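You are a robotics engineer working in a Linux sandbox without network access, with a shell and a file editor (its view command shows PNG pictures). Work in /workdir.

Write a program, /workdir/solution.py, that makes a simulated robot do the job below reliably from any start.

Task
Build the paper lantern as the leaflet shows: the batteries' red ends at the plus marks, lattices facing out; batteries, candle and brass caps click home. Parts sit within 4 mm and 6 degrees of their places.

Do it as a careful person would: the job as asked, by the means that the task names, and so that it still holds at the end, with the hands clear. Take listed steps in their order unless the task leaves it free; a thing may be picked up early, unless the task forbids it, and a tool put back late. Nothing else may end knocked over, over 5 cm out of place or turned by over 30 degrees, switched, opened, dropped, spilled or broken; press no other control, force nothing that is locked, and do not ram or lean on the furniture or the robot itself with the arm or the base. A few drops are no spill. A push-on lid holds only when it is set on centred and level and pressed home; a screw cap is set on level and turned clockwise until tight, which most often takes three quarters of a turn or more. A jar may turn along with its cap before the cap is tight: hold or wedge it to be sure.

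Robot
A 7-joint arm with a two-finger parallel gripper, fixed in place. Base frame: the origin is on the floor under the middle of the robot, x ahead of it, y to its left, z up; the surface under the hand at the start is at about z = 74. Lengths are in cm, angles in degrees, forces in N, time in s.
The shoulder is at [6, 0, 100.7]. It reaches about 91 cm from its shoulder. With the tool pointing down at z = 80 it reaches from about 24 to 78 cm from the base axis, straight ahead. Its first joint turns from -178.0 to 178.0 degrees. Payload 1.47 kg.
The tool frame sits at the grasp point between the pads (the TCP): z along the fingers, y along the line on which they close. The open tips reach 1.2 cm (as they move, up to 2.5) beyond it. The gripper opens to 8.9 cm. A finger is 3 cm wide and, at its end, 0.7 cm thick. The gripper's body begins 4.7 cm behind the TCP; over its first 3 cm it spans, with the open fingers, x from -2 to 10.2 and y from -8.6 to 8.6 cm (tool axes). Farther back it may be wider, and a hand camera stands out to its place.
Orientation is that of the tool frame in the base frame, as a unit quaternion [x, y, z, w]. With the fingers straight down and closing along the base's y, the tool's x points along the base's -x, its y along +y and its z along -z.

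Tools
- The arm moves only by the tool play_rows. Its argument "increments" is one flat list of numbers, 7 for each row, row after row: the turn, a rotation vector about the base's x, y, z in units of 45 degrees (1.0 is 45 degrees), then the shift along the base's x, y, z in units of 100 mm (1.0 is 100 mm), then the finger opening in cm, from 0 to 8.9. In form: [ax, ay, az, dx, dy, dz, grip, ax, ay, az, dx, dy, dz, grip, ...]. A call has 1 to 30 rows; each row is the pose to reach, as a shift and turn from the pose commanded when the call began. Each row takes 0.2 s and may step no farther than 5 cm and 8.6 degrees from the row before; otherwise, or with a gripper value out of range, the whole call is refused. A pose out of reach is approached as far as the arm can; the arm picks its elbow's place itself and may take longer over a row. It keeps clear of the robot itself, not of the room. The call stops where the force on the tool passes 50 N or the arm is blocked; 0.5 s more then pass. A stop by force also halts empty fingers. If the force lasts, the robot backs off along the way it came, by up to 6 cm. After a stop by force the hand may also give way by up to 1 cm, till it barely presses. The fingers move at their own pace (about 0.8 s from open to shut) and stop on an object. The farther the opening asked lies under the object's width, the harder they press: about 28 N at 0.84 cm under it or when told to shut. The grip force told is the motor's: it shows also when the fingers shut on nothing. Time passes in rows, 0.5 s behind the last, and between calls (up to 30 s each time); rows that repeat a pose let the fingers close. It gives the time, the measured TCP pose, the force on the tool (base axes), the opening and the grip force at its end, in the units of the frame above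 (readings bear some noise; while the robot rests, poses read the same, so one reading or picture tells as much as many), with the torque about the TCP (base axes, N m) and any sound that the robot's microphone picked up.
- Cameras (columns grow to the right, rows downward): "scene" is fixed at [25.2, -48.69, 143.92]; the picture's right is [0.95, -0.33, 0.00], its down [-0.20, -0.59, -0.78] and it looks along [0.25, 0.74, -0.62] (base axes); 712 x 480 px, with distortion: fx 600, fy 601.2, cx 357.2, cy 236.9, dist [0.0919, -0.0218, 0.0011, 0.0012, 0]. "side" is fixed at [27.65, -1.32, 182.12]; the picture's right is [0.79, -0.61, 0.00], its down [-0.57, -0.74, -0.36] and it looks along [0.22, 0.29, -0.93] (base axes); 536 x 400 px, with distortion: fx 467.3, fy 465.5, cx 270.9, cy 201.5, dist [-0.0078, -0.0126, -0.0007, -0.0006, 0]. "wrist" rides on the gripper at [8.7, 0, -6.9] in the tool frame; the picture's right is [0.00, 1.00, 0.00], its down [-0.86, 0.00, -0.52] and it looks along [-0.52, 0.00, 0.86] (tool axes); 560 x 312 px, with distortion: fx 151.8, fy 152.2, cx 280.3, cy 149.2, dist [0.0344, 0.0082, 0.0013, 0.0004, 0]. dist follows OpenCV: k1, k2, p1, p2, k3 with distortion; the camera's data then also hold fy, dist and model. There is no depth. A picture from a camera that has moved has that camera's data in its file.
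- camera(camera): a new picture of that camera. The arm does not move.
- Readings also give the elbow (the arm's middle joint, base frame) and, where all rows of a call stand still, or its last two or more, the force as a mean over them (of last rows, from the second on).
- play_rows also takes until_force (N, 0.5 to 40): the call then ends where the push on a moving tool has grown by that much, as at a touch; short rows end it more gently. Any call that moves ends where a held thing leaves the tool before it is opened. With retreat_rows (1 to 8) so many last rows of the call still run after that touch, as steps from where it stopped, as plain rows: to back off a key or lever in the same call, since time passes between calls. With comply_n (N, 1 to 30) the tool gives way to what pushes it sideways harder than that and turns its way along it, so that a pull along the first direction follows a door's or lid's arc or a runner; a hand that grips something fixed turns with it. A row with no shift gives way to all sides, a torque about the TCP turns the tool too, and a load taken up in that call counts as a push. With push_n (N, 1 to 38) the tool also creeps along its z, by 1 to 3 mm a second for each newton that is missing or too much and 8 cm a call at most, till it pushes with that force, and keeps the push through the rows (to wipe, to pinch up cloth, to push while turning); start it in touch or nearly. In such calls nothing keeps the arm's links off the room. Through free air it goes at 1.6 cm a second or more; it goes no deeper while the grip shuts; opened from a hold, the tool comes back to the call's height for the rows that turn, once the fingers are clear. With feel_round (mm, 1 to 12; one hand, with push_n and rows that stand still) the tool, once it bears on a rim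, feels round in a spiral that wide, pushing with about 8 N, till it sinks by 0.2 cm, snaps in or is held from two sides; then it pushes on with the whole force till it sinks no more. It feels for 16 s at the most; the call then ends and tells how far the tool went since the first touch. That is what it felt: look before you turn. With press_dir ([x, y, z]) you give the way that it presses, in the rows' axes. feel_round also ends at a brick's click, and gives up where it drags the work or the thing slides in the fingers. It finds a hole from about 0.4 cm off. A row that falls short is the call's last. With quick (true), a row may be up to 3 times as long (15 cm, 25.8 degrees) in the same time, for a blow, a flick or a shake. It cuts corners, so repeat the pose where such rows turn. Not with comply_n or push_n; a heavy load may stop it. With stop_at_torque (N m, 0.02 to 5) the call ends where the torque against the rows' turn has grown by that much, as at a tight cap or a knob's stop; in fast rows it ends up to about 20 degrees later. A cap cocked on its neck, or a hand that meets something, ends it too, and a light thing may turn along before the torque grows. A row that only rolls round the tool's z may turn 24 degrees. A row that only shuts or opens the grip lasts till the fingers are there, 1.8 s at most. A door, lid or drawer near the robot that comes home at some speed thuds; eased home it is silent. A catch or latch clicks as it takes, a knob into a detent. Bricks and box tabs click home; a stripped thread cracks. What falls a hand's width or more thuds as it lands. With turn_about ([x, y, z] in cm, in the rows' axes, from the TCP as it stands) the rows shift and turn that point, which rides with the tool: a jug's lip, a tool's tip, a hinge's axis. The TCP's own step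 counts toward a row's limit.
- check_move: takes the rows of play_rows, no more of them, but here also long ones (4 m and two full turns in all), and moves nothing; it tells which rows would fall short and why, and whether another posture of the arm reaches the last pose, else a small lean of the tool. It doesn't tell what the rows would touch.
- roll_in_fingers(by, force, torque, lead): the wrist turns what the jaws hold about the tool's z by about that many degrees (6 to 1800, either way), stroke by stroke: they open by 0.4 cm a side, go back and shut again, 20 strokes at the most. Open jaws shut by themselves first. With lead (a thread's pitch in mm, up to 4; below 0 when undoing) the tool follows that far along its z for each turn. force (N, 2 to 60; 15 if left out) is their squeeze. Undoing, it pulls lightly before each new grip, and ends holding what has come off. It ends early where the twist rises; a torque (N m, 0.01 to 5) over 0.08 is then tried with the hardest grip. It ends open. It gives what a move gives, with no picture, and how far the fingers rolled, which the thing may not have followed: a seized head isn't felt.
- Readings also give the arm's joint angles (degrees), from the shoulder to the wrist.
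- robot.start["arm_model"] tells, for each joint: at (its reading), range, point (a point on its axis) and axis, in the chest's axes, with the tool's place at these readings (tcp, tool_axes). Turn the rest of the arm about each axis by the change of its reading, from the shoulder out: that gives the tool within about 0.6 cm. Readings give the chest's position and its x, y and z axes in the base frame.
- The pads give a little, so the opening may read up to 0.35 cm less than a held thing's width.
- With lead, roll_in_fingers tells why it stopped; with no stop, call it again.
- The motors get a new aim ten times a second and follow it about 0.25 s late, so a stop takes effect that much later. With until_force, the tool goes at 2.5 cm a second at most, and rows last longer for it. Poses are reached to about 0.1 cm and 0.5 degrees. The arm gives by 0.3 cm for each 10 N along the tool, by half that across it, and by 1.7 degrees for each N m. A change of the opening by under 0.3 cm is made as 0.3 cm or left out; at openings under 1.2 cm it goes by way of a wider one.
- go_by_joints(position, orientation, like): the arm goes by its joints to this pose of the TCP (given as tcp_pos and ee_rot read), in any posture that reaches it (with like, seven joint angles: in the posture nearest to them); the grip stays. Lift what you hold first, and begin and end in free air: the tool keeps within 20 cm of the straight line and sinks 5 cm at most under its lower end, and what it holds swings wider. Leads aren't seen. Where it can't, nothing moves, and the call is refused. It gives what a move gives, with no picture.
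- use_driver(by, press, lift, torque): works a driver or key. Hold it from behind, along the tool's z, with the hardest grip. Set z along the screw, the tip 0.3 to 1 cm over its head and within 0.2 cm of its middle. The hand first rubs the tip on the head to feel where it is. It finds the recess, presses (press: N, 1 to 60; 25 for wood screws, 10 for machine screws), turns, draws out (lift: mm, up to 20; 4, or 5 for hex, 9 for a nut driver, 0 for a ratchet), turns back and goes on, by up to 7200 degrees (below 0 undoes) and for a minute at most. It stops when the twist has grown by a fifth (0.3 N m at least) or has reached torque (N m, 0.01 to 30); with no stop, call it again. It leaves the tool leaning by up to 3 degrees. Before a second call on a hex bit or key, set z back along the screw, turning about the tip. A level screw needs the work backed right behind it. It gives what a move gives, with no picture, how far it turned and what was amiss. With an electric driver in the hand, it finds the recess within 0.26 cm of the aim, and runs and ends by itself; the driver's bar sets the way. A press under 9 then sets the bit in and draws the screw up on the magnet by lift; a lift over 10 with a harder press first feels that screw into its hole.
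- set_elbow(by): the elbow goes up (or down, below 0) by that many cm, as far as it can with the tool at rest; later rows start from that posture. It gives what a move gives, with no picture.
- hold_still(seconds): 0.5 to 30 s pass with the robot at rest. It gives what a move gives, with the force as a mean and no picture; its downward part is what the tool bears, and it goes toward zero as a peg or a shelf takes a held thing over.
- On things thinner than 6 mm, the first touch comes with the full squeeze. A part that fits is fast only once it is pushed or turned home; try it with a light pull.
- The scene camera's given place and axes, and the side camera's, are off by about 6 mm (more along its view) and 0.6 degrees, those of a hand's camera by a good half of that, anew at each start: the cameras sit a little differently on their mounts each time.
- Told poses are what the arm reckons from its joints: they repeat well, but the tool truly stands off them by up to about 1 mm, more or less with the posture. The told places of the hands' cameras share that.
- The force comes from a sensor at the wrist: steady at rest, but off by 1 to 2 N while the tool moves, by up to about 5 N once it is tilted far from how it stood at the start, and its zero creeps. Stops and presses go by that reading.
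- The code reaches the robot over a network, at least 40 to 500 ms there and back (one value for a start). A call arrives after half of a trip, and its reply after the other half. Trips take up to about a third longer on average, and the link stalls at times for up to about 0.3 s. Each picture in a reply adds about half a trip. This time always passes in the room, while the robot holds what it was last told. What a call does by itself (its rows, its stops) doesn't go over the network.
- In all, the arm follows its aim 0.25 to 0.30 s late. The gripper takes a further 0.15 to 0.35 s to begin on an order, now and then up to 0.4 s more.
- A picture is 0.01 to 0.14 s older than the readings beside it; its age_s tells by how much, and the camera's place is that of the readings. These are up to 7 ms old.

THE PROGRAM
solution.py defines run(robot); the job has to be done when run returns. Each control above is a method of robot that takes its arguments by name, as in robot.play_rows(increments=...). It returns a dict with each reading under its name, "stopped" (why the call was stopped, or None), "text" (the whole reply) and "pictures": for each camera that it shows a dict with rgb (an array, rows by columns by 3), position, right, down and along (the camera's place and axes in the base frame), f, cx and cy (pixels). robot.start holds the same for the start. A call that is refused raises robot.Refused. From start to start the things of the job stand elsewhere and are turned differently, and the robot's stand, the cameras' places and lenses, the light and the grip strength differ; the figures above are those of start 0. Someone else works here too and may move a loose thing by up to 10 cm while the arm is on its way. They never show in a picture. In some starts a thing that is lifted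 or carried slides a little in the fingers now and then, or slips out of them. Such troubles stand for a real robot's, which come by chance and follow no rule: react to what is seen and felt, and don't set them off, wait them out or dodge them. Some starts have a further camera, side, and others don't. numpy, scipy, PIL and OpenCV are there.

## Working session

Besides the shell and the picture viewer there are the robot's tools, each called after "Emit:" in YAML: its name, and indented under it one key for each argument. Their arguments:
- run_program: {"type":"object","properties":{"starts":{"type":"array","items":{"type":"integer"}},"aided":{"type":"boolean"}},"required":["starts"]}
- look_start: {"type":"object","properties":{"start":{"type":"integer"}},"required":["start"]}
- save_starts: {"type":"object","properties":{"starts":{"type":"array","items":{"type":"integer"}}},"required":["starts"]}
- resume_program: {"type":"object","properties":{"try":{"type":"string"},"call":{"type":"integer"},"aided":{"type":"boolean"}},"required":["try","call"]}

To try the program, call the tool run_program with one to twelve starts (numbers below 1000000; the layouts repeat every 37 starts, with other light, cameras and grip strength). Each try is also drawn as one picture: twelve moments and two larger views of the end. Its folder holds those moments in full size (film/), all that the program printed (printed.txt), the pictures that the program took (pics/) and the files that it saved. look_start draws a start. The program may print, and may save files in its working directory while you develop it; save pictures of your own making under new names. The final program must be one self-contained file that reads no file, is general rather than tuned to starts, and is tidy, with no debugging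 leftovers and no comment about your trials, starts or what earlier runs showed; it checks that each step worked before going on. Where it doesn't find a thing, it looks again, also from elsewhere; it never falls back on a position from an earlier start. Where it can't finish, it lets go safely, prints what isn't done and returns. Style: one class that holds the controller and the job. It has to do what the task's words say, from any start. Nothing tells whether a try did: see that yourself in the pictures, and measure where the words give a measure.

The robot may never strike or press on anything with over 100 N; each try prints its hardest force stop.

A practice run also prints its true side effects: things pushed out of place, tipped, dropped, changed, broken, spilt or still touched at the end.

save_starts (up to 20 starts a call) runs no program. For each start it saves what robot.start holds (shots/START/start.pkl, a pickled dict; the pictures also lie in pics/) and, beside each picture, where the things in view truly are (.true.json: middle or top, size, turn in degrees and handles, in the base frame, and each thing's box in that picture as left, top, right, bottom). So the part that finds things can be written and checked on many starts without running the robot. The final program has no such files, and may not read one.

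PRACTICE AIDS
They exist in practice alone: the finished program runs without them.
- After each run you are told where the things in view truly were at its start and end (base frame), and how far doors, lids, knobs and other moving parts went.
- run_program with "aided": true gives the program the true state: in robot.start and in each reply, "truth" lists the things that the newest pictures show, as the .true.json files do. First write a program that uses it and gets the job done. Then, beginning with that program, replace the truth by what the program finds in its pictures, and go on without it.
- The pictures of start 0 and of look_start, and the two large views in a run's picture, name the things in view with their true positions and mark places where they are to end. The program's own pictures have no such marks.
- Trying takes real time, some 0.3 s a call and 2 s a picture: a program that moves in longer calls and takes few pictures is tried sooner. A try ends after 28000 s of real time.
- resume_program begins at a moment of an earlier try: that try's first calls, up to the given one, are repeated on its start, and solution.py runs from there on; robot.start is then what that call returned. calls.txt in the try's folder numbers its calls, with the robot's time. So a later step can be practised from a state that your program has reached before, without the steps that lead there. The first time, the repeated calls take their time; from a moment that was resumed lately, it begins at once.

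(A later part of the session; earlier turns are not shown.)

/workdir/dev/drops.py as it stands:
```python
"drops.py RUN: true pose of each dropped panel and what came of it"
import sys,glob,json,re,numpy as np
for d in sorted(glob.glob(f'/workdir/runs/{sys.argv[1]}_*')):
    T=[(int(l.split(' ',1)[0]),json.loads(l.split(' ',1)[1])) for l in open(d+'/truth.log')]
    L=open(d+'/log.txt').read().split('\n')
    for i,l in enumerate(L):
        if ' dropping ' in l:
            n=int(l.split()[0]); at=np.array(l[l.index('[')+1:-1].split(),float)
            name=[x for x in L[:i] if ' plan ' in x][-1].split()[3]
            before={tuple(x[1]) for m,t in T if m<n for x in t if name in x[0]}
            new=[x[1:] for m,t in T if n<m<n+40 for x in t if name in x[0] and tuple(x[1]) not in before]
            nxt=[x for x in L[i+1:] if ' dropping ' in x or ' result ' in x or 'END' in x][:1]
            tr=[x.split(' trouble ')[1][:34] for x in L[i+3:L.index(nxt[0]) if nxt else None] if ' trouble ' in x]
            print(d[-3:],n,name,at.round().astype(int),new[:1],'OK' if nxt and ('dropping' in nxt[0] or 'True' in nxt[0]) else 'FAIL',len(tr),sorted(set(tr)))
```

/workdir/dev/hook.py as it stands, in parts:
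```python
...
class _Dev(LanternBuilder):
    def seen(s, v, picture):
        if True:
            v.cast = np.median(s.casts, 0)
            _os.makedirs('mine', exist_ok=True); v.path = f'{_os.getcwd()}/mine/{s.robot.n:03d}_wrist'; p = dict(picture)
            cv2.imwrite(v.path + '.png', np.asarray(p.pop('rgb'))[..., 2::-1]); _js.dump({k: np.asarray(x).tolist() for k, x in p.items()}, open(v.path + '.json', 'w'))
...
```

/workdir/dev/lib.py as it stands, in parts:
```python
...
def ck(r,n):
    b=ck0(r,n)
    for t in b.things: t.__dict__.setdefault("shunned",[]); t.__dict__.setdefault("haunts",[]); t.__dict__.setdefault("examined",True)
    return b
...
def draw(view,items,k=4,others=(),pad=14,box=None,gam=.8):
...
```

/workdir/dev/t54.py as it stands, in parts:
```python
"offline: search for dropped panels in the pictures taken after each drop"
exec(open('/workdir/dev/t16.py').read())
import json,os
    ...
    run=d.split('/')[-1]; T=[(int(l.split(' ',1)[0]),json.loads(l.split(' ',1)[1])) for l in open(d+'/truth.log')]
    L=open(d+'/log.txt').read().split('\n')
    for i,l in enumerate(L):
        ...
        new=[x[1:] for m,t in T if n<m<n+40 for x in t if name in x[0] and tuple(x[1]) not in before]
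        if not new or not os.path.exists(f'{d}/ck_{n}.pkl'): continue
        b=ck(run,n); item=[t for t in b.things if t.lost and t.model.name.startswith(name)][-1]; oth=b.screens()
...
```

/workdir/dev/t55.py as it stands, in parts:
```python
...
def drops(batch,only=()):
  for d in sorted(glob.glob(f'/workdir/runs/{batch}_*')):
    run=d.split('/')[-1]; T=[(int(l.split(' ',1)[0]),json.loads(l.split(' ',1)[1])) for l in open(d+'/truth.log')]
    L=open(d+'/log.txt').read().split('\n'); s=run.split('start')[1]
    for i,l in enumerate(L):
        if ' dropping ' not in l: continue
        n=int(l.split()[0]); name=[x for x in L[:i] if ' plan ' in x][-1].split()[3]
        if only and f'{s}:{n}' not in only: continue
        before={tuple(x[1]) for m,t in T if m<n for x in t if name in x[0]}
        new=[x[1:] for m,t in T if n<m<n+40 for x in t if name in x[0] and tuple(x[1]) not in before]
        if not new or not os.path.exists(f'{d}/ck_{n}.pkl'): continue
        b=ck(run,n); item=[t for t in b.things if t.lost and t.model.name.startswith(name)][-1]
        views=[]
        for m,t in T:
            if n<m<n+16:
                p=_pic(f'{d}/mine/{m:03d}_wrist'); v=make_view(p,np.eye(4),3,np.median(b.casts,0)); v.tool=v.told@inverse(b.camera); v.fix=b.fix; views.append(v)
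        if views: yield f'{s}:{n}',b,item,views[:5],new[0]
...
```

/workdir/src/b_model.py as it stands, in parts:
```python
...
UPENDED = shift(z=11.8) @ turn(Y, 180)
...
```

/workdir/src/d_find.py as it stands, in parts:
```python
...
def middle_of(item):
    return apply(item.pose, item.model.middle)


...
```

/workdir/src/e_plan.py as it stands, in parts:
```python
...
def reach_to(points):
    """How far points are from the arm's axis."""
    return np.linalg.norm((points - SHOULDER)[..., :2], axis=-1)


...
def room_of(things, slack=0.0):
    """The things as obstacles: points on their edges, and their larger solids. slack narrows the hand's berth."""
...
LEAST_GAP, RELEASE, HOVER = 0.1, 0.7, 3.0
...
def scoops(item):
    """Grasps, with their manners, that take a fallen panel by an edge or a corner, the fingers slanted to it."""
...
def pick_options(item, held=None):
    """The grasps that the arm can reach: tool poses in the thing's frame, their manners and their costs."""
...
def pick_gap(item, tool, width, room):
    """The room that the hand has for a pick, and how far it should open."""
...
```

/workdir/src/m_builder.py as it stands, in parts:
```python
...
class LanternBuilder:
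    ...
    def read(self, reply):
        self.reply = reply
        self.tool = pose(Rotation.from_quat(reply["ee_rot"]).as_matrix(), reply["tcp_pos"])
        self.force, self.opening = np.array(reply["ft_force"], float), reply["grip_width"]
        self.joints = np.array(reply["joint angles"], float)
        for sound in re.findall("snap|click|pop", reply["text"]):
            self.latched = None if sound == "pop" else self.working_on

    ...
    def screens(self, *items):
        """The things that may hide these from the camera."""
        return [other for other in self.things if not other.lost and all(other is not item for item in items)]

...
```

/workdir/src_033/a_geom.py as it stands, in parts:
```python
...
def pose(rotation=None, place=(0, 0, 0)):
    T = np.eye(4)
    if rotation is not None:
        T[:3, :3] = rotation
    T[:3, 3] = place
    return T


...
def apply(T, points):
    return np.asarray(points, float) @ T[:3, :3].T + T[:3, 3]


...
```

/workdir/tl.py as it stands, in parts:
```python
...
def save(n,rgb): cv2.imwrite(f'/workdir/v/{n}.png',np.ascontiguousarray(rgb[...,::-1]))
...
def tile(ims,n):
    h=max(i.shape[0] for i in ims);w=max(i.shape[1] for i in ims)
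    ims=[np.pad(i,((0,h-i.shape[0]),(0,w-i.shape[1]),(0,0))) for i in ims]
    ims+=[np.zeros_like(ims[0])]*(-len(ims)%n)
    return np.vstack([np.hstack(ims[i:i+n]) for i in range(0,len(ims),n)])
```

Emit:
run_program:
  starts: [83,84,85,86,87,88,89,90]
  aided: true

```text
start 83: the program ran to its end; ended at 699 s after 338 calls; force stops 0; side effects: none; picture: runs/035_start83/film.png
truly, at the start (base frame, cm): lantern plinth middle [35.4, 23.3, 76.0], turned 129.0 degrees; grooved post middle [62.1, 20.3, 83.0], turned -44.0 degrees; grooved post middle [66.8, 15.8, 83.0], turned -44.0 degrees; grooved post middle [71.5, 11.3, 83.0], turned -44.0 degrees; grooved post middle [76.2, 6.8, 83.0], turned -44.0 degrees; cream lattice panel middle [15.2, 58.0, 80.7], turned -43.0 degrees; red lattice panel middle [25.7, 48.1, 80.7], turned -43.0 degrees; cream lattice panel middle [20.0, 63.1, 80.7], turned -43.0 degrees; red lattice panel middle [30.5, 53.2, 80.7], turned -43.0 degrees; top rail middle [45.9, 5.9, 75.4], turned 152.0 degrees; top rail middle [54.6, 6.2, 75.4], turned -44.0 degrees; top rail middle [58.0, 9.9, 75.4], turned -44.0 degrees; top rail middle [61.5, 13.5, 75.4], turned -44.0 degrees; lantern roof middle [21.1, 37.2, 77.1], turned 138.0 degrees; lantern battery middle [79.9, -5.6, 74.7], turned -147.0 degrees; lantern battery middle [66.0, -3.8, 75.9], turned -44.0 degrees
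truly, at the end (base frame, cm): lantern plinth middle [35.4, 23.3, 76.0], turned 129.0 degrees; grooved post middle [36.4, 31.8, 83.0], turned -141.0 degrees; grooved post middle [43.9, 22.4, 83.0], turned 129.0 degrees; grooved post middle [34.5, 14.9, 83.0], turned 39.0 degrees; grooved post middle [27.0, 24.3, 83.0], turned -51.0 degrees; cream lattice panel middle [30.8, 19.5, 82.7], turned -51.0 degrees; red lattice panel middle [31.7, 28.1, 82.7], turned 39.0 degrees; cream lattice panel middle [36.1, 43.1, 75.7], turned 178.0 degrees; red lattice panel middle [66.7, 30.8, 75.1], turned -171.0 degrees; top rail middle [45.9, 5.9, 75.4], turned 152.0 degrees; top rail middle [54.6, 6.2, 75.4], turned -44.0 degrees; top rail middle [58.0, 9.9, 75.4], turned -44.0 degrees; top rail middle [61.5, 13.5, 75.4], turned -44.0 degrees; lantern roof middle [20.8, 36.9, 77.1], turned 138.0 degrees; lantern battery middle [79.9, -5.6, 74.7], turned -147.0 degrees; lantern battery middle [66.0, -3.8, 75.9], turned -44.0 degrees
101 220s MISHAP a post stuck on its way down
130 268s MISHAP a cream panel slipped out of the fingers
159 326s MISHAP a cream panel slipped out of the fingers
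187 381s MISHAP a cream panel has slid in the fingers
221 456s MISHAP a red panel slipped out of the fingers
252 525s MISHAP a red panel slipped out of the fingers
Not done: batteries, candle, cream panels, red panels, lower rails, upper rails, brass caps, roof

start 84: the program ran to its end; ended at 723 s after 321 calls; force stops 0; side effects: lantern panel2 on the floor; picture: runs/035_start84/film.png
truly, at the start (base frame, cm): lantern plinth middle [47.4, -0.9, 76.0], turned 179.0 degrees; grooved post middle [53.0, -18.8, 83.0], turned -88.0 degrees; grooved post middle [53.2, -25.3, 83.0], turned -88.0 degrees; grooved post middle [53.4, -31.8, 83.0], turned -88.0 degrees; grooved post middle [53.6, -38.3, 83.0], turned -88.0 degrees; cream lattice panel middle [45.7, 37.2, 80.7], turned -80.0 degrees; red lattice panel middle [48.2, 23.0, 80.7], turned -80.0 degrees; cream lattice panel middle [52.6, 38.4, 80.7], turned -80.0 degrees; red lattice panel middle [55.1, 24.3, 80.7], turned -80.0 degrees; top rail middle [32.7, -23.8, 75.4], turned -88.0 degrees; top rail middle [37.5, -25.5, 75.4], turned 84.0 degrees; top rail middle [42.7, -23.5, 75.4], turned -88.0 degrees; top rail middle [47.7, -23.3, 75.4], turned -88.0 degrees; lantern roof middle [36.3, 17.0, 77.1], turned 45.0 degrees; lantern battery middle [48.7, -34.6, 75.5], turned -176.0 degrees; lantern battery middle [36.5, -44.2, 75.3], turned 94.0 degrees
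truly, at the end (base frame, cm): lantern plinth middle [47.4, -0.9, 76.0], turned 179.0 degrees; grooved post middle [53.5, 5.0, 83.1], turned 177.0 degrees; grooved post middle [53.3, -7.0, 83.0], turned 89.0 degrees; grooved post middle [41.3, -6.7, 83.0], turned -1.0 degrees; grooved post middle [41.6, 5.3, 83.0], turned -91.0 degrees; cream lattice panel middle [47.6, 5.2, 82.7], turned 178.0 degrees; red lattice panel middle [66.0, 3.4, 74.7], turned -86.0 degrees; cream lattice panel middle [25.9, 13.3, 2.8], turned -168.0 degrees; red lattice panel middle [64.6, 13.0, 74.7], turned 90.0 degrees; top rail middle [32.7, -23.8, 75.4], turned -88.0 degrees; top rail middle [37.5, -25.5, 75.4], turned 84.0 degrees; top rail middle [42.7, -23.5, 75.4], turned -88.0 degrees; top rail middle [47.7, -23.3, 75.4], turned -88.0 degrees; lantern roof middle [36.3, 17.0, 77.1], turned 45.0 degrees; lantern battery middle [48.7, -34.6, 75.5], turned -176.0 degrees; lantern battery middle [36.5, -44.2, 75.3], turned 94.0 degrees
109 261s MISHAP a cream panel slipped out of the fingers
207 453s MISHAP a cream panel slipped out of the fingers
247 548s MISHAP a red panel slipped out of the fingers
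268 598s MISHAP a red panel slipped out of the fingers
302 678s MISHAP a red panel slipped out of the fingers
Not done: batteries, candle, cream panels, red panels, lower rails, upper rails, brass caps, roof
321 723s END cpu 107

start 85: the program ran to its end; ended at 671 s after 306 calls; force stops 0; side effects: none; picture: runs/035_start85/film.png
truly, at the start (base frame, cm): lantern plinth middle [50.1, 4.2, 76.0], turned 44.0 degrees; grooved post middle [52.0, -15.0, 83.0], turned -90.0 degrees; grooved post middle [52.0, -21.5, 83.0], turned -90.0 degrees; grooved post middle [52.0, -28.0, 83.0], turned -90.0 degrees; grooved post middle [52.0, -34.5, 83.0], turned -90.0 degrees; cream lattice panel middle [44.1, 44.2, 80.7], turned -89.0 degrees; red lattice panel middle [44.3, 29.8, 80.7], turned -89.0 degrees; cream lattice panel middle [51.1, 44.3, 80.7], turned -89.0 degrees; red lattice panel middle [51.3, 29.9, 80.7], turned -89.0 degrees; top rail middle [28.8, -22.2, 75.2], turned 87.0 degrees; top rail middle [36.6, -19.3, 75.4], turned -90.0 degrees; top rail middle [41.6, -19.3, 75.4], turned -90.0 degrees; top rail middle [46.6, -19.3, 75.4], turned -90.0 degrees; lantern roof middle [34.1, 23.0, 77.1], turned 92.0 degrees; lantern battery middle [31.0, -10.1, 75.5], turned -166.0 degrees; lantern battery middle [37.3, -40.2, 74.7], turned 176.0 degrees
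truly, at the end (base frame, cm): lantern plinth middle [50.1, 4.2, 76.0], turned 44.0 degrees; grooved post middle [58.6, 4.2, 83.0], turned 135.0 degrees; grooved post middle [50.2, 12.7, 83.0], turned -135.0 degrees; grooved post middle [50.1, -4.2, 83.0], turned 45.0 degrees; grooved post middle [41.6, 4.3, 83.0], turned -45.0 degrees; cream lattice panel middle [42.6, 44.6, 76.7], turned -180.0 degrees; red lattice panel middle [65.3, -2.0, 74.3], turned 39.0 degrees; cream lattice panel middle [54.3, 0.0, 82.7], turned -135.0 degrees; red lattice panel middle [52.7, 36.1, 76.7], turned 160.0 degrees; top rail middle [28.8, -22.2, 75.2], turned 87.0 degrees; top rail middle [36.6, -19.3, 75.4], turned -90.0 degrees; top rail middle [41.6, -19.3, 75.4], turned -90.0 degrees; top rail middle [46.6, -19.3, 75.4], turned -90.0 degrees; lantern roof middle [34.1, 23.0, 77.1], turned 92.0 degrees; lantern battery middle [31.0, -10.1, 75.5], turned -166.0 degrees; lantern battery middle [37.3, -40.2, 74.7], turned 176.0 degrees
113 249s MISHAP a cream panel slipped out of the fingers
128 274s MISHAP a cream panel slipped out of the fingers
187 401s MISHAP a cream panel slipped out of the fingers
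215 466s MISHAP a red panel slipped out of the fingers
249 538s MISHAP a red panel slipped out of the fingers
284 619s MISHAP a red panel slipped out of the fingers
Not done: batteries, candle, cream panels, red panels, lower rails, upper rails, brass caps, roof

start 86: the program ran to its end; ended at 798 s after 381 calls; force stops 0; side effects: lantern panel0 on the floor; picture: runs/035_start86/film.png
truly, at the start (base frame, cm): lantern plinth middle [41.6, 38.1, 76.0], turned -157.0 degrees; grooved post middle [60.8, 30.0, 83.0], turned -45.0 degrees; grooved post middle [65.4, 25.5, 83.0], turned -45.0 degrees; grooved post middle [70.0, 20.9, 83.0], turned -45.0 degrees; grooved post middle [74.7, 16.3, 83.0], turned -45.0 degrees; cream lattice panel middle [9.0, 70.0, 80.7], turned -37.0 degrees; red lattice panel middle [20.5, 61.4, 80.7], turned -37.0 degrees; cream lattice panel middle [13.1, 75.6, 80.7], turned -37.0 degrees; red lattice panel middle [24.7, 67.1, 80.7], turned -37.0 degrees; top rail middle [49.5, 12.5, 75.4], turned -45.0 degrees; top rail middle [53.0, 16.1, 75.4], turned -45.0 degrees; top rail middle [56.5, 19.6, 75.4], turned -45.0 degrees; top rail middle [60.1, 23.2, 75.4], turned -45.0 degrees; lantern roof middle [17.4, 47.6, 77.1], turned -135.0 degrees; lantern battery middle [48.9, 4.7, 74.7], turned 141.0 degrees; lantern battery middle [71.6, 7.7, 75.5], turned -123.0 degrees
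truly, at the end (base frame, cm): lantern plinth middle [41.6, 38.1, 76.0], turned -157.0 degrees; grooved post middle [44.8, 46.0, 83.0], turned -158.0 degrees; grooved post middle [49.5, 34.9, 83.0], turned 114.0 degrees; grooved post middle [33.8, 41.3, 83.0], turned -67.0 degrees; grooved post middle [38.5, 30.3, 83.0], turned 23.0 degrees; cream lattice panel middle [12.0, 32.1, 0.3], turned 101.0 degrees; red lattice panel middle [47.1, 40.5, 82.7], turned 113.0 degrees; cream lattice panel middle [44.0, 54.6, 74.3], turned -96.0 degrees; red lattice panel middle [39.5, 51.7, 76.1], turned 28.0 degrees; top rail middle [49.5, 12.5, 75.4], turned -45.0 degrees; top rail middle [53.0, 16.1, 75.4], turned -45.0 degrees; top rail middle [56.5, 19.6, 75.4], turned -45.0 degrees; top rail middle [60.1, 23.2, 75.4], turned -45.0 degrees; lantern roof middle [14.0, 49.8, 77.1], turned -118.0 degrees; lantern battery middle [48.9, 4.7, 74.7], turned 141.0 degrees; lantern battery middle [71.6, 7.7, 75.5], turned -123.0 degrees
118 263s MISHAP a cream panel slipped out of the fingers
150 336s MISHAP a cream panel slipped out of the fingers
196 432s MISHAP a cream panel slipped out of the fingers
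310 638s MISHAP a red panel slipped out of the fingers
340 706s MISHAP a red panel slipped out of the fingers
Not done: batteries, candle, cream panels, red panels, lower rails, upper rails, brass caps, roof
381 798s END cpu 120

start 87: the program ran to its end; ended at 4352 s after 2744 calls; force stops 0; side effects: lantern panel3 on the floor; picture: runs/035_start87/film.png
truly, at the start (base frame, cm): lantern plinth middle [43.2, 41.2, 76.0], turned -58.0 degrees; grooved post middle [61.2, 31.0, 83.0], turned -50.0 degrees; grooved post middle [65.4, 26.1, 83.0], turned -50.0 degrees; grooved post middle [69.6, 21.1, 83.0], turned -50.0 degrees; grooved post middle [73.8, 16.1, 83.0], turned -50.0 degrees; cream lattice panel middle [14.6, 67.9, 80.7], turned -48.0 degrees; red lattice panel middle [24.2, 57.2, 80.7], turned -48.0 degrees; cream lattice panel middle [19.9, 72.6, 80.7], turned -48.0 degrees; red lattice panel middle [29.4, 61.8, 80.7], turned -48.0 degrees; top rail middle [48.4, 14.6, 75.4], turned -50.0 degrees; top rail middle [52.2, 17.8, 75.4], turned -50.0 degrees; top rail middle [56.0, 21.1, 75.4], turned -50.0 degrees; top rail middle [59.8, 24.3, 75.4], turned -50.0 degrees; lantern roof middle [13.1, 48.5, 77.1], turned -84.0 degrees; lantern battery middle [53.0, 2.9, 75.1], turned -120.0 degrees; lantern battery middle [69.7, 5.7, 74.7], turned -136.0 degrees
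truly, at the end (base frame, cm): lantern plinth middle [43.2, 41.2, 76.0], turned -58.0 degrees; grooved post middle [45.0, 49.5, 83.0], turned -148.0 degrees; grooved post middle [51.5, 39.3, 83.0], turned 123.0 degrees; grooved post middle [34.8, 43.2, 83.1], turned -58.0 degrees; grooved post middle [41.3, 32.9, 83.0], turned 33.0 degrees; cream lattice panel middle [20.3, 40.1, 75.6], turned 178.0 degrees; red lattice panel middle [24.6, 42.9, 75.5], turned -12.0 degrees; cream lattice panel middle [22.8, 71.5, 76.6], turned -49.0 degrees; red lattice panel middle [5.9, 37.9, 0.3], turned 25.0 degrees; top rail middle [48.4, 14.6, 75.4], turned -50.0 degrees; top rail middle [52.2, 17.8, 75.4], turned -50.0 degrees; top rail middle [56.0, 21.1, 75.4], turned -50.0 degrees; top rail middle [59.8, 24.3, 75.4], turned -50.0 degrees; lantern roof middle [12.8, 48.3, 77.1], turned -84.0 degrees; lantern battery middle [53.0, 2.9, 75.1], turned -120.0 degrees; lantern battery middle [69.7, 5.7, 74.7], turned -136.0 degrees
121 240s MISHAP a cream panel slipped out of the fingers
159 321s MISHAP a cream panel slipped out of the fingers
261 478s MISHAP a red panel slipped out of the fingers
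297 547s MISHAP a red panel slipped out of the fingers
367 666s MISHAP a panel met something over its grooves
372 677s MISHAP a panel met something over its grooves
Not done: batteries, candle, cream panels, red panels, lower rails, upper rails, brass caps, roof

start 88: the program ran to its end; ended at 773 s after 355 calls; force stops 0; side effects: none; picture: runs/035_start88/film.png
truly, at the start (base frame, cm): lantern plinth middle [47.8, 4.5, 76.0], turned -111.0 degrees; grooved post middle [50.7, -13.8, 83.0], turned -83.0 degrees; grooved post middle [51.5, -20.2, 83.0], turned -83.0 degrees; grooved post middle [52.3, -26.7, 83.0], turned -83.0 degrees; grooved post middle [53.1, -33.1, 83.0], turned -83.0 degrees; cream lattice panel middle [46.3, 43.7, 80.7], turned -90.0 degrees; red lattice panel middle [46.3, 29.3, 80.7], turned -90.0 degrees; cream lattice panel middle [53.3, 43.7, 80.7], turned -90.0 degrees; red lattice panel middle [53.3, 29.3, 80.7], turned -90.0 degrees; top rail middle [31.0, -20.5, 75.4], turned -83.0 degrees; top rail middle [36.0, -19.9, 75.4], turned -83.0 degrees; top rail middle [40.9, -19.3, 75.4], turned -83.0 degrees; top rail middle [45.9, -18.7, 75.4], turned -83.0 degrees; lantern roof middle [32.7, 24.1, 77.1], turned -10.0 degrees; lantern battery middle [26.2, -36.3, 74.7], turned 60.0 degrees; lantern battery middle [45.6, -42.2, 74.7], turned 28.0 degrees
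truly, at the end (base frame, cm): lantern plinth middle [47.8, 4.5, 76.0], turned -111.0 degrees; grooved post middle [55.6, 7.9, 83.0], turned 159.0 degrees; grooved post middle [51.3, -3.2, 83.0], turned 69.0 degrees; grooved post middle [44.4, 12.3, 83.0], turned -112.0 degrees; grooved post middle [40.1, 1.1, 83.0], turned -21.0 degrees; cream lattice panel middle [72.9, 47.6, 74.3], turned 48.0 degrees; red lattice panel middle [45.8, -1.0, 82.7], turned 159.0 degrees; cream lattice panel middle [42.3, 6.8, 82.7], turned 69.0 degrees; red lattice panel middle [50.8, 14.7, 77.3], turned 129.0 degrees; top rail middle [31.0, -20.5, 75.4], turned -83.0 degrees; top rail middle [36.0, -19.9, 75.4], turned -83.0 degrees; top rail middle [40.9, -19.3, 75.4], turned -83.0 degrees; top rail middle [45.9, -18.7, 75.4], turned -83.0 degrees; lantern roof middle [32.9, 24.1, 77.1], turned -10.0 degrees; lantern battery middle [26.2, -36.3, 74.7], turned 60.0 degrees; lantern battery middle [45.5, -42.0, 74.7], turned 28.0 degrees
110 250s MISHAP a cream panel slipped out of the fingers
232 512s MISHAP a cream panel slipped out of the fingers
276 596s MISHAP a red panel slipped out of the fingers
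308 670s MISHAP a red panel slipped out of the fingers
Not done: batteries, candle, cream panels, red panels, lower rails, upper rails, brass caps, roof
355 773s END cpu 107

start 89: the program ran to its end; ended at 829 s after 423 calls; force stops 0; side effects: none; picture: runs/035_start89/film.png
truly, at the start (base frame, cm): lantern plinth middle [38.8, 37.3, 76.0], turned -94.0 degrees; grooved post middle [56.8, 27.5, 83.0], turned -49.0 degrees; grooved post middle [61.1, 22.6, 83.0], turned -49.0 degrees; grooved post middle [65.4, 17.7, 83.0], turned -49.0 degrees; grooved post middle [69.7, 12.8, 83.0], turned -49.0 degrees; cream lattice panel middle [8.9, 64.9, 80.7], turned -40.0 degrees; red lattice panel middle [19.9, 55.6, 80.7], turned -40.0 degrees; cream lattice panel middle [13.4, 70.2, 80.7], turned -40.0 degrees; red lattice panel middle [24.4, 61.0, 80.7], turned -40.0 degrees; top rail middle [44.3, 10.7, 75.4], turned -49.0 degrees; top rail middle [48.1, 14.0, 75.4], turned -49.0 degrees; top rail middle [51.8, 17.4, 75.4], turned -49.0 degrees; top rail middle [55.6, 20.7, 75.4], turned -49.0 degrees; lantern roof middle [13.0, 47.7, 77.1], turned -40.0 degrees; lantern battery middle [53.1, -7.4, 74.7], turned -22.0 degrees; lantern battery middle [62.7, -0.7, 75.2], turned 133.0 degrees
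truly, at the end (base frame, cm): lantern plinth middle [38.8, 37.3, 76.0], turned -94.0 degrees; grooved post middle [45.3, 42.8, 83.0], turned 176.0 degrees; grooved post middle [33.3, 43.7, 83.0], turned -94.0 degrees; grooved post middle [44.4, 30.9, 83.0], turned 86.0 degrees; grooved post middle [32.4, 31.7, 83.0], turned -4.0 degrees; cream lattice panel middle [8.3, 64.1, 80.7], turned -39.0 degrees; red lattice panel middle [38.5, 31.3, 82.7], turned -4.0 degrees; cream lattice panel middle [9.4, 64.4, 80.6], turned -39.0 degrees; red lattice panel middle [41.0, 53.2, 74.3], turned 64.0 degrees; top rail middle [44.3, 10.7, 75.4], turned -49.0 degrees; top rail middle [48.1, 14.0, 75.4], turned -49.0 degrees; top rail middle [51.8, 17.4, 75.4], turned -49.0 degrees; top rail middle [55.6, 20.7, 75.4], turned -49.0 degrees; lantern roof middle [13.0, 47.5, 77.1], turned -39.0 degrees; lantern battery middle [53.1, -7.4, 74.7], turned -22.0 degrees; lantern battery middle [62.7, -0.7, 75.2], turned 133.0 degrees
122 250s MISHAP a cream panel slipped out of the fingers
281 546s MISHAP a red panel slipped out of the fingers
314 615s MISHAP a red panel slipped out of the fingers
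377 730s MISHAP a red panel slipped out of the fingers
Not done: batteries, candle, cream panels, red panels, lower rails, upper rails, brass caps, roof
423 829s END cpu 109

start 90: the program ran to its end; ended at 917 s after 443 calls; force stops 0; side effects: none; picture: runs/035_start90/film.png
truly, at the start (base frame, cm): lantern plinth middle [39.7, 33.6, 76.0], turned 137.0 degrees; grooved post middle [54.1, 26.1, 83.0], turned -43.0 degrees; grooved post middle [58.8, 21.7, 83.0], turned -43.0 degrees; grooved post middle [63.6, 17.3, 83.0], turned -43.0 degrees; grooved post middle [68.4, 12.8, 83.0], turned -43.0 degrees; cream lattice panel middle [11.5, 59.8, 80.7], turned -45.0 degrees; red lattice panel middle [21.6, 49.5, 80.7], turned -45.0 degrees; cream lattice panel middle [16.5, 64.7, 80.7], turned -45.0 degrees; red lattice panel middle [26.6, 54.4, 80.7], turned -45.0 degrees; top rail middle [43.3, 8.2, 75.4], turned -43.0 degrees; top rail middle [46.7, 11.9, 75.4], turned -43.0 degrees; top rail middle [50.1, 15.6, 75.4], turned -43.0 degrees; top rail middle [53.5, 19.2, 75.4], turned -43.0 degrees; lantern roof middle [10.3, 46.1, 77.1], turned 97.0 degrees; lantern battery middle [49.7, -2.7, 75.2], turned 58.0 degrees; lantern battery middle [63.2, -1.3, 75.2], turned 144.0 degrees
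truly, at the end (base frame, cm): lantern plinth middle [39.7, 33.6, 76.0], turned 137.0 degrees; grooved post middle [39.5, 42.0, 83.0], turned -133.0 degrees; grooved post middle [48.2, 33.8, 83.0], turned 137.0 degrees; grooved post middle [39.9, 25.1, 83.0], turned 47.0 degrees; grooved post middle [31.3, 33.0, 83.1], turned -43.0 degrees; cream lattice panel middle [15.4, 54.0, 77.1], turned -52.0 degrees; red lattice panel middle [44.0, 29.4, 82.7], turned 46.0 degrees; cream lattice panel middle [18.0, 70.2, 76.0], turned 164.0 degrees; red lattice panel middle [31.9, 40.8, 76.6], turned 120.0 degrees; top rail middle [43.3, 8.2, 75.4], turned -43.0 degrees; top rail middle [46.7, 11.9, 75.4], turned -43.0 degrees; top rail middle [50.1, 15.6, 75.4], turned -43.0 degrees; top rail middle [53.5, 19.2, 75.4], turned -43.0 degrees; lantern roof middle [8.8, 51.1, 77.1], turned 96.0 degrees; lantern battery middle [49.7, -2.7, 75.2], turned 58.0 degrees; lantern battery middle [63.2, -1.4, 75.2], turned 144.0 degrees
108 231s MISHAP a cream panel slipped out of the fingers
137 287s MISHAP a cream panel slipped out of the fingers
237 456s MISHAP a red panel slipped out of the fingers
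266 523s MISHAP a red panel slipped out of the fingers
315 636s MISHAP a red panel stuck on its way down
343 698s MISHAP a red panel stuck on its way down
Not done: batteries, candle, cream panels, red panels, lower rails, upper rails, brass caps, roof
```

```bash
cd /workdir && python dev/drops.py 035 | cut -c1-200
```

```text
t83 130 cream [ 39  36 103] [[[36.3, 43.5, 75.7], 176.0, 76]] FAIL 2 ['there is no way to take a cream pa']
t83 159 cream [ 20  55 103] [[[19.1, 55.5, 80.1], 152.0, 28]] OK 0 []
t83 221 red [ 33  41 103] [[[34.8, 25.6, 80.8], -130.0, 91]] OK 0 []
t83 252 red [ 42  34 105] [[[66.7, 30.8, 75.1], -171.0, 87]] FAIL 2 ['there is no way to take a red pane']
t83 294 red [ 27  43 103] [[[22.7, 31.6, 77.0], 25.0, 119]] OK 0 []
t84 109 cream [ 52  15 103] [[[24.1, 11.9, 3.5], -179.0, 81]] FAIL 2 ['a cream panel was not found again']
t84 207 cream [ 49  14 103] [[[47.9, 15.1, 79.7], -154.0, 17]] OK 0 []
t84 247 red [ 56  10 103] [[[54.5, 7.8, 79.7], 176.0, 16]] OK 0 []
t84 268 red [ 57   6 106] [[[64.6, 13.0, 74.7], 91.0, 91]] FAIL 2 ['there is no way to take a red pane']
t84 302 red [ 52  10 103] [[[66.0, 3.4, 74.7], -86.0, 90]] FAIL 2 ['there is no way to take a red pane']
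t85 113 cream [51 44 92] [[[51.0, 44.3, 84.4], -90.0, 0]] OK 0 []
t85 128 cream [ 52  37 103] [[[43.5, 44.2, 80.7], -89.0, 8]] OK 0 []
t85 187 cream [ 47  34 103] [[[42.6, 44.6, 76.7], -180.0, 90]] FAIL 2 ['there is no way to take a cream pa']
t85 215 red [ 53  24 103] [[[52.7, 36.1, 76.7], 160.0, 95]] FAIL 2 ['there is no way to take a red pane']
t85 249 red [ 52  16 103] [[[38.9, 18.2, 77.0], -83.0, 90]] OK 0 []
t85 284 red [ 63  -1 105] [[[65.3, -2.0, 74.3], 39.0, 90]] FAIL 2 ['there is no way to take a red pane']
t86 118 cream [ 39  52 105] [[[44.1, 54.6, 74.3], -95.0, 90]] FAIL 2 ['there is no way to take a cream pa']
t86 150 cream [ 27  56 103] [[[23.6, 39.6, 79.4], -11.0, 90]] OK 0 []
t86 196 cream [ 31  37 105] [[[12.0, 32.1, 0.3], 101.0, 90]] FAIL 2 ['a cream panel was not found again']
t86 310 red [ 39  51 103] [[[39.6, 51.5, 76.1], 28.0, 79]] FAIL 2 ['there is no way to take a red pane']
t86 340 red [ 38  51 103] [[[23.0, 50.9, 76.1], -65.0, 85]] OK 0 []
t87 121 cream [ 19  68 103] [[[22.9, 71.7, 76.6], -48.0, 106]] FAIL 2 ['there is no way to take a cream pa']
t87 159 cream [ 31  49 106] [[[25.9, 57.9, 80.2], 36.0, 90]] FAIL 2 ['a cream panel was not found again']
t87 261 red [ 34  56 103] [[[38.5, 50.3, 78.8], -147.0, 69]] OK 0 []
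t87 297 red [ 31  42 105] [[[5.9, 37.9, 0.3], 25.0, 90]] FAIL 5 ['a red panel slipped out of the fin', 'a red panel was not found again', 'the fingers met something at a red']
t87 2631 red [ 28  54 103] [[[24.6, 42.9, 75.5], -12.0, 90]] FAIL 3 ['a red panel was not found again', 'the arm did not get where it was s']
t88 110 cream [ 49  17 103] [[[51.7, 27.2, 80.2], 10.0, 90]] OK 1 ['the fingers did not get hold of a ']
t88 232 cream [ 50  38 103] [[[72.9, 47.6, 74.3], 48.0, 90]] FAIL 2 ['there is no way to take a cream pa']
t88 276 red [ 54  23 103] [[[52.3, 14.0, 76.4], 122.0, 78]] FAIL 2 ['there is no way to take a red pane']
t88 308 red [ 48  24 103] [[[53.8, 22.0, 76.8], -112.0, 92]] OK 0 []
t89 122 cream [13 69 92] [[[8.4, 64.4, 80.7], -40.0, 8]] FAIL 2 ['a cream panel was not found again']
t89 281 red [ 36  49 103] [[[41.0, 53.2, 74.3], 64.0, 90]] FAIL 2 ['there is no way to take a red pane']
t89 314 red [ 27  52 103] [[[26.6, 40.6, 79.4], -3.0, 90]] OK 0 []
t89 377 red [  8  53 103] [[[-4.9, 63.3, 76.1], 107.0, 90]] OK 0 []
t90 108 cream [ 24  59 103] [[[18.1, 70.1, 76.0], 164.0, 101]] FAIL 2 ['there is no way to take a cream pa']
t90 137 cream [ 23  56 103] [[[17.1, 54.9, 80.5], -40.0, 15]] FAIL 2 ['a cream panel was not found again']
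t90 237 red [ 32  46 103] [[[32.0, 40.4, 77.0], 115.0, 90]] FAIL 2 ['there is no way to take a red pane']
t90 266 red [ 25  46 103] [[[20.4, 46.0, 77.2], -79.0, 87]] OK 0 []
```

```bash
cd /workdir && cat > dev/t58.py <<'EOF'
"why is there no plan for a fallen panel"
exec(open('/workdir/dev/t16.py').read())
import json,os
def noways(batch,only=()):
  for d in sorted(glob.glob(f'/workdir/runs/{batch}_*')):
    run=d.split('/')[-1]; s=run.split('start')[1]; L=open(d+'/log.txt').read().split('\n'); seen=set()
    for l in L:
        if 'no way to take' in l and 'panel' in l:
            n=int(l.split()[0])
            if not os.path.exists(f'{d}/ck_{n}.pkl') or only and f'{s}:{n}' not in only: continue
            b=ck(run,n); item=b.working_on
            if item.number in seen: continue
            seen.add(item.number); yield f'{s}:{n}',b,item
if sys.argv[0].endswith('t58.py'):
  ims=[]
  for tag,b,item in noways(sys.argv[1],sys.argv[2:]):
    zs=np.sort(apply(item.pose,item.model.corners)[:,2])[::2]-74
    out=f'{tag} r{reach_to(middle_of(item)):.0f} z{zs}'
    room=room_of([o for o in b.things if o is not item],.15)
    for k in range(2):
        item.pose=item.pose@UPENDED
        sc=list(scoops(item)); g,m,c=pick_options(item)
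        ok=[i for i in np.argsort(c)[:1500] if pick_gap(item,item.pose@g[i],m[i].width,room)[0]>=LEAST_GAP]
        out+=f' | scoops {len(sc)} reach {len(g)} room {len(ok)}'
    print(out,flush=True)
    v=item.views[0]; im=draw(v,[(item.model,item.pose)],300,b.screens(item),pad=40); cv2.putText(im,tag,(3,16),0,.55,(255,255,255),2); ims.append(im)
  save('t1',tile(ims,5))
EOF
timeout 550 python dev/t58.py 035
```

```text
83:141 r53 z[-0.15  0.43  2.85  3.43] | scoops 1934 reach 310 room 0 | scoops 12 reach 6 room 2
83:276 r68 z[0.02 0.61 1.18 1.49] | scoops 0 reach 0 room 0 | scoops 0 reach 0 room 0
84:283 r60 z[0.05 0.64 0.74 1.34] | scoops 0 reach 0 room 0 | scoops 0 reach 0 room 0
84:313 r60 z[-0.01  0.59  0.74  1.33] | scoops 0 reach 0 room 0 | scoops 0 reach 0 room 0
85:198 r58 z[0.73 1.3  3.96 4.53] | scoops 988 reach 0 room 0 | scoops 844 reach 538 room 28
85:230 r59 z[0.72 1.69 3.19 4.16] | scoops 1292 reach 180 room 0 | scoops 584 reach 190 room 6
85:299 r59 z[-0.01  0.01  0.59  0.61] | scoops 0 reach 0 room 0 | scoops 0 reach 0 room 0
86:132 r67 z[-0.02  0.02  0.58  0.62] | scoops 0 reach 0 room 0 | scoops 0 reach 0 room 0
86:322 r62 z[0.53 1.11 2.83 3.42] | scoops 1638 reach 726 room 0 | scoops 30 reach 18 room 0
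87:138 r74 z[0.48 1.05 3.82 4.4 ] | scoops 2156 reach 422 room 0 | scoops 52 reach 0 room 0
88:259 r82 z[-0.07 -0.01  0.53  0.59] | scoops 0 reach 0 room 0 | scoops 0 reach 0 room 0
88:291 r48 z[-0.05  1.76  2.48  4.29] | scoops 1976 reach 518 room 0 | scoops 128 reach 2 room 0
89:296 r64 z[-0.04 -0.    0.56  0.6 ] | scoops 0 reach 0 room 0 | scoops 0 reach 0 room 0
90:119 r71 z[0.03 1.1  2.29 3.35] | scoops 1622 reach 272 room 7 | scoops 54 reach 0 room 0
90:249 r48 z[-0.04  0.48  5.52  6.04] | scoops 1022 reach 599 room 5 | scoops 968 reach 2 room 0
```

View /workdir/v/t1.png

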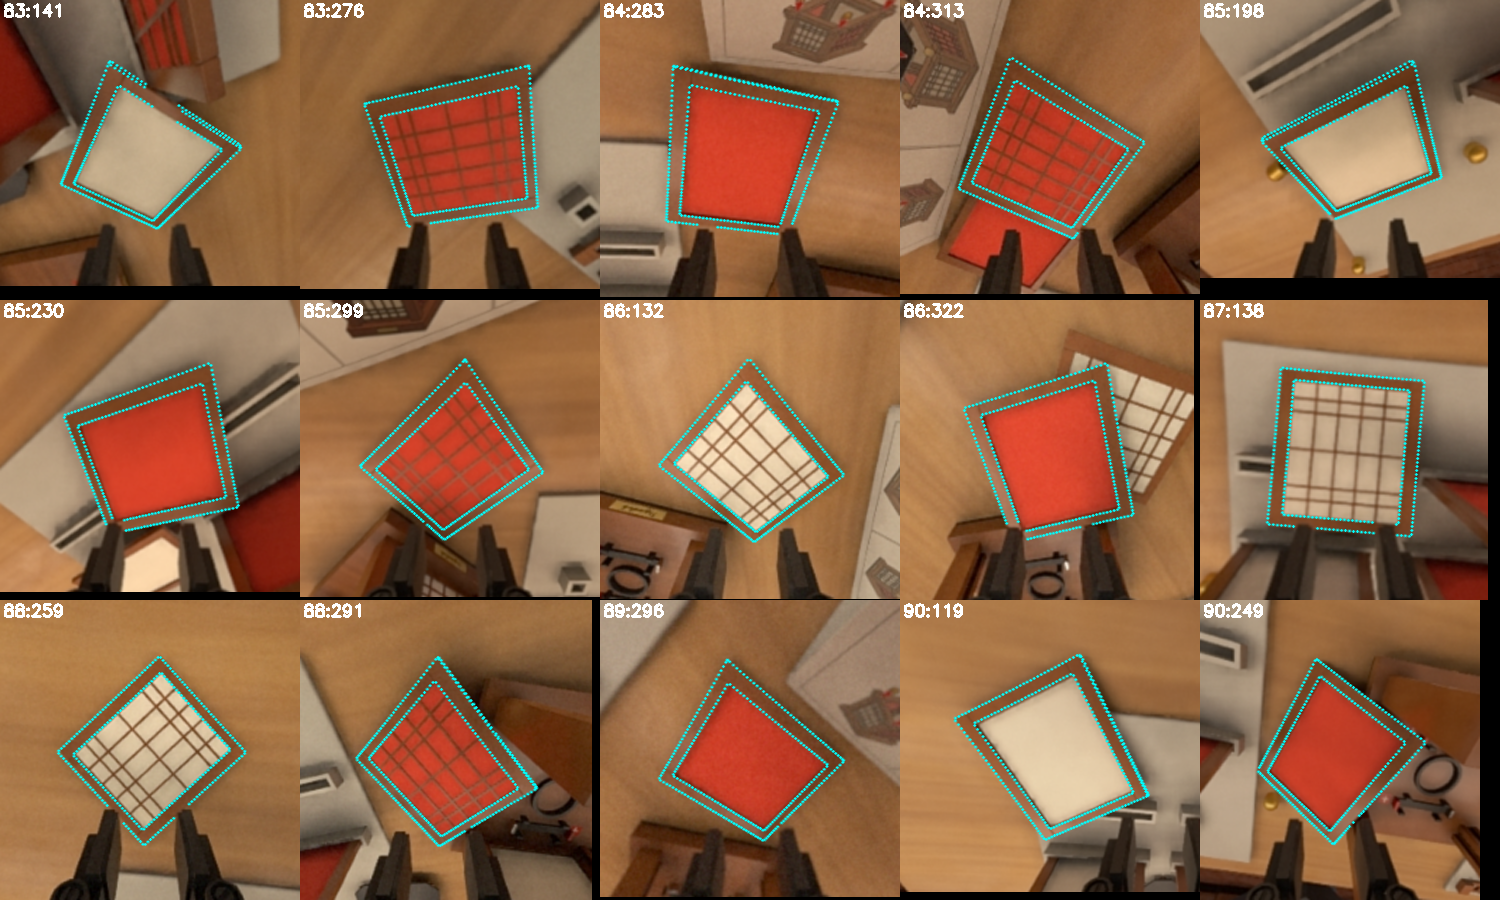

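```bash
cd /workdir && awk '$1>=340 && $1<=400' runs/035_start87/log.txt | cut -c1-190 | head -32; echo; grep -E "trouble|MISHAP" runs/035_start87/log.txt | cut -d' ' -f3- | sort | uniq -c | sort -rn | head
```

```text
341 618s resync 0.14 0.4
343 619s locate #76 red panel s0.59 c0.97 n1562 at[26.06 57.49 79.82] err[ 1.86  0.29 -0.88] yaw-6 t0 [np.float64(0.002), np.float64(0.006), np.float64(0.001)] new 0.58 alone 0.66 8.4 up 1.0
343 619s plan red panel ('red panels', 1) cost 7.6 open 1.3 gap 0.40 tilt 23/23 [  -2.25    0.     12.21   -0.   -157.5    -0.  ]
345 625s locate #77 red panel s0.61 c0.97 n1766 at[26.06 57.49 79.82] err[ 1.86  0.29 -0.88] yaw-6 t0  new 0.82 alone 0.84 0.6 up 1.00 [-0.  0.  0.]
348 631s trouble the fingers met something at a red panel
348 631s --- red panels cpu 94
356 642s locate #78 red panel s0.66 c1.00 n1104 at[26.11 57.52 79.82] err[ 2.41  0.72 -0.88] yaw-6 t8 [np.float64(0.003), np.float64(0.001), np.float64(0.007)] new 0.71 alone 0.76 1.6 up 1.0
356 642s plan red panel ('red panels', 0) cost 8.9 open 1.3 gap 0.40 tilt 23/23 [ -2.25   0.    12.21 176.54   0.   -35.12]
358 648s locate #79 red panel s0.65 c1.00 n1404 at[26.12 57.52 79.83] err[ 2.42  0.72 -0.87] yaw-6 t8  new 0.67 alone 0.79 2.2 up 1.00 [ 0.01 -0.    0.01]
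363 657s hold #80 red panel s0.71 c0.96 n376 at[26.03 57.63 83.54] err[2.33 0.83 2.84] yaw-6 t8 [-0.07  0.02 -0.92] | alt 0.79 n374 [-0.1   0.2  -0.47] 0.59
365 663s hold #81 red panel s0.73 c0.93 n377 at[46.41 36.09 97.68] err[ 22.71 -20.71  16.98] yaw-9 t8 [-0.05  0.    0.33] | alt 0.73 n377 [-0.06  0.08  0.54] 0.59
365 663s plinth #82 plinth s0.54 c0.76 n1209 at[43.12 41.13 75.97] err[-0.08 -0.07 -0.03] yaw1 t0 1 [-0.1  0.  -0. ] 0.2
367 666s MISHAP a panel met something over its grooves
367 666s replan ('red panels', 1) cost 2.8 tilt 22 [41.67 47.34 88.99]
370 674s hold #83 red panel s0.63 c0.97 n376 at[39.86 46.1  97.71] err[ 16.16 -10.7   17.01] yaw-9 t8 [ 0.    0.   -0.24] | alt 0.63 n375 [-0.02  0.12  0.06] 0.59
370 674s plinth #84 plinth s0.57 c0.93 n1240 at[43.22 41.14 75.97] err[ 0.02 -0.06 -0.03] yaw1 t0 1 [ 0.1   0.   -0.01] -0.1
372 677s MISHAP a panel met something over its grooves
372 677s replan None cost 0.9 tilt 22 [24.92 36.12 86.19]
375 684s hold #85 red panel s0.85 c0.83 n374 at[25.91 37.85 82.96] err[  2.21 -18.95   2.26] yaw18 t8 [-0.02  0.02 -0.6 ] | alt 0.85 n374 [-0.    0.12  0.04] 0.59
383 699s squared #86 red panel s0.51 c1.00 n323 at[25.92 37.83 82.89] err[  2.22 -18.97   2.19] yaw19 t8 [ 0.09  0.   -0.   -0.19 -0.    0.31]
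383 699s replan ('red panels', 0) cost 0.5 tilt 0 [46.39 36.04 86.71]
385 703s hold #87 red panel s0.47 c0.77 n306 at[46.44 35.97 97.78] err[ 22.74 -20.83  17.08] yaw-9 t8 [ 0.01  0.   -0.64] | alt 0.73 n259 [ 0.06  1.3  -0.28] 0.59
385 703s slid #88 red panel s0.73 c0.80 n259 at[46.49 36.01 96.48] err[ 22.79 -20.79  15.78] yaw-9 t8 [ 0.06  1.3  -0.28]
385 703s plinth #89 plinth s0.58 c0.79 n1549 at[43.15 41.08 75.97] err[-0.05 -0.12 -0.03] yaw1 t0 1 [-0.07 -0.06 -0.  ] -0.2
387 705s hold #90 red panel s0.72 c0.90 n258 at[46.39 35.99 97.75] err[ 22.69 -20.81  17.05] yaw-10 t8 [ 0.03  0.01 -0.25] | alt 0.76 n249 [-0.    0.45 -0.35] 0.59
387 705s plinth #91 plinth s0.58 c0.84 n1434 at[43.17 41.11 75.97] err[-0.03 -0.09 -0.03] yaw1 t0 1 [ 0.02  0.04 -0.  ] -0.0
389 708s MISHAP a panel met something over its grooves
389 708s replan None cost 0.0 tilt 0 [25.91 37.84 85.22]
390 712s resync 0.15 0.6
392 713s hold #92 red panel s0.59 c0.86 n262 at[26.08 38.13 82.97] err[  2.38 -18.67   2.27] yaw18 t8 [-0.02  0.02  1.03] | alt 0.86 n234 [-0.01  0.81 -1.57] 0.59
392 713s slid #93 red panel s0.86 c0.86 n234 at[25.99 37.99 82.18] err[  2.29 -18.81   1.48] yaw18 t8 [-0.01  0.81 -1.57]
393 714s resync 0.14 0.6

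     34 MISHAP a panel met something over its grooves
     25 MISHAP a panel did not go into its first groove
     12 MISHAP a red panel has slid in the fingers
      5 trouble a red panel slipped out of the fingers
      4 MISHAP a red panel stuck on its way down
      4 MISHAP a red panel slipped out of the fingers
      3 trouble a red panel was not found again
      2 trouble there is no way to take a cream panel
      2 trouble the arm did not get where it was sent
      2 trouble a cream panel was not found again
```

```bash
cd /workdir && awk '$1>=266 && $1<=345' runs/035_start90/log.txt | cut -c1-180 | head -40
```

```text
266 523s dropping 7 20 [ 25.24  45.57 103.14]
266 523s MISHAP a red panel slipped out of the fingers
266 523s trouble a red panel slipped out of the fingers
266 523s --- red panels cpu 93
270 529s haunt #67 red panel s0.16 c0.70 n713 at[21.11 49.58 80.64] err[0.71 3.58 3.44] yaw35 t87 0.91
274 538s found #68 red panel s0.79 c0.86 n934 at[20.41 45.87 77.22] err[ 0.01 -0.13  0.02] yaw0 t87
280 549s locate #69 red panel s0.70 c0.96 n2500 at[20.42 45.88 77.18] err[ 0.02 -0.12 -0.02] yaw-0 t87 [np.float64(0.002), np.float64(0.004), np.float64(0.002)] new 0.65 alone 0.73
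280 549s plan red panel None cost 12.7 open 3.1 gap 0.60 tilt 48/40 [  6.     1.15  11.78   0.   169.14 -61.56]
282 560s locate #70 red panel s0.70 c0.97 n3349 at[20.44 45.88 77.19] err[ 0.04 -0.12 -0.01] yaw-0 t87  new 0.68 alone 0.76 0.5 up 0.04 [0.01 0.   0.01]
287 570s hold #71 red panel s0.71 c0.50 n306 at[19.5  45.83 82.74] err[ 0.1  -0.27 -0.06] yaw-1 t48 [-0.   -0.01  0.22] | alt 0.73 n307 [ 0.02 -0.23 -2.65] 0.61
289 574s hold #72 red panel s0.81 c1.00 n306 at[48.05 49.98 82.96] err[-0.15 -0.22  0.06] yaw-0 t1 [-0.   -0.    0.24] | alt 0.83 n303 [ 0.08  0.17 -1.1 ] 0.61
297 589s squared #73 red panel s0.81 c0.95 n234 at[48.17 50.19 82.87] err[-0.03 -0.11 -0.03] yaw-0 t0 [-0.15  0.    0.   -0.12  0.    0.05]
297 589s replan ('red panels', 0) cost 0.0 tilt 0 [35.23 37.53 86.58]
299 593s hold #74 red panel s0.76 c0.88 n241 at[35.33 37.65 97.65] err[-0.07 -0.05  0.05] yaw-0 t0 [ 0.02 -0.02 -0.15] | alt 0.78 n239 [ 0.07 -0.14 -0.4 ] 0.61
299 593s plinth #75 plinth s0.61 c0.83 n1465 at[39.72 33.53 75.98] err[ 0.02 -0.07 -0.02] yaw-0 t0 1 [ 0.   -0.01  0.  ] -0.0
301 598s corner A 0 0.0 [-5.35 -0.03 11.52  5.52 -0.01 12.35] [-0.1 -0.1  0.5] [0.03, -0.03, 0.0]
303 602s corner B 0 [-5.53  0.01 11.48  5.37  0.02 11.54] [ 0.  -0.5  0.5] [0.07, -0.01, 0.0] False
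306 612s lowered 2.9 [ 0.5 -0.9  1.1]
308 617s lowered 2.85 [ 0.2 -0.7  2.2]
310 623s lowered 2.77 [ 0.3 -0.6  1.9]
312 628s lowered 2.75 [ 0.5 -0.2  2. ]
314 632s lowered 2.77 [ 0.3 -0.6  1.3]
315 636s MISHAP a red panel stuck on its way down
315 636s replan None cost 0.0 tilt 0 [51.83 45.9  83.76]
317 639s hold #76 red panel s0.75 c0.81 n234 at[52.01 45.95 82.99] err[ 0.01 -0.05 -0.01] yaw-0 t0 [ 0.05 -0.01 -0.36] | alt 0.80 n242 [ 0.12 -0.19 -0.7 ] 0.61
325 652s squared #77 red panel s0.85 c0.80 n235 at[51.99 46.   82.95] err[-0.01 -0.   -0.05] yaw0 t0 [ 0.05  0.    0.   -0.22 -0.02  0.09]
325 652s replan ('red panels', 0) cost 3.0 tilt 0 [35.37 37.67 86.53]
327 656s hold #78 red panel s0.78 c0.90 n235 at[35.31 37.58 97.65] err[ 0.01 -0.02  0.05] yaw-0 t0 [-0.03 -0.01  0.05] | alt 0.79 n232 [ 0.04 -0.17 -0.29] 0.61
327 656s plinth #79 plinth s0.62 c0.81 n1472 at[39.72 33.55 75.98] err[ 0.02 -0.05 -0.02] yaw-0 t0 1 [-0.    0.02  0.  ] -0.1
329 661s corner A 0 -0.01 [-5.28 -0.04 11.49  5.59  0.01 12.36] [-0.2 -0.4  0.5] [0.06, -0.05, 0.0]
331 665s corner B 0 [-5.62  0.01 11.47  5.28  0.02 11.48] [0.  0.  0.7] [0.0, -0.02, 0.0] False
334 675s lowered 2.77 [ 0.  -0.7  1.6]
336 680s lowered 2.73 [ 0.1 -0.4  1.9]
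338 685s lowered 2.71 [-0.1 -0.3  1.4]
340 690s lowered 2.68 [ 0.1 -0.6  2.3]
342 695s lowered 2.67 [-0.2 -0.7  1.3]
343 698s MISHAP a red panel stuck on its way down
343 698s replan None cost 0.0 tilt 0 [52.03 46.05 83.71]
345 702s hold #80 red panel s0.77 c0.99 n233 at[51.99 45.91 83.01] err[-0.01 -0.09  0.01] yaw-0 t0 [-0.02 -0.02 -0.39] | alt 0.80 n228 [ 0.05 -0.18 -0.74] 0.61
```

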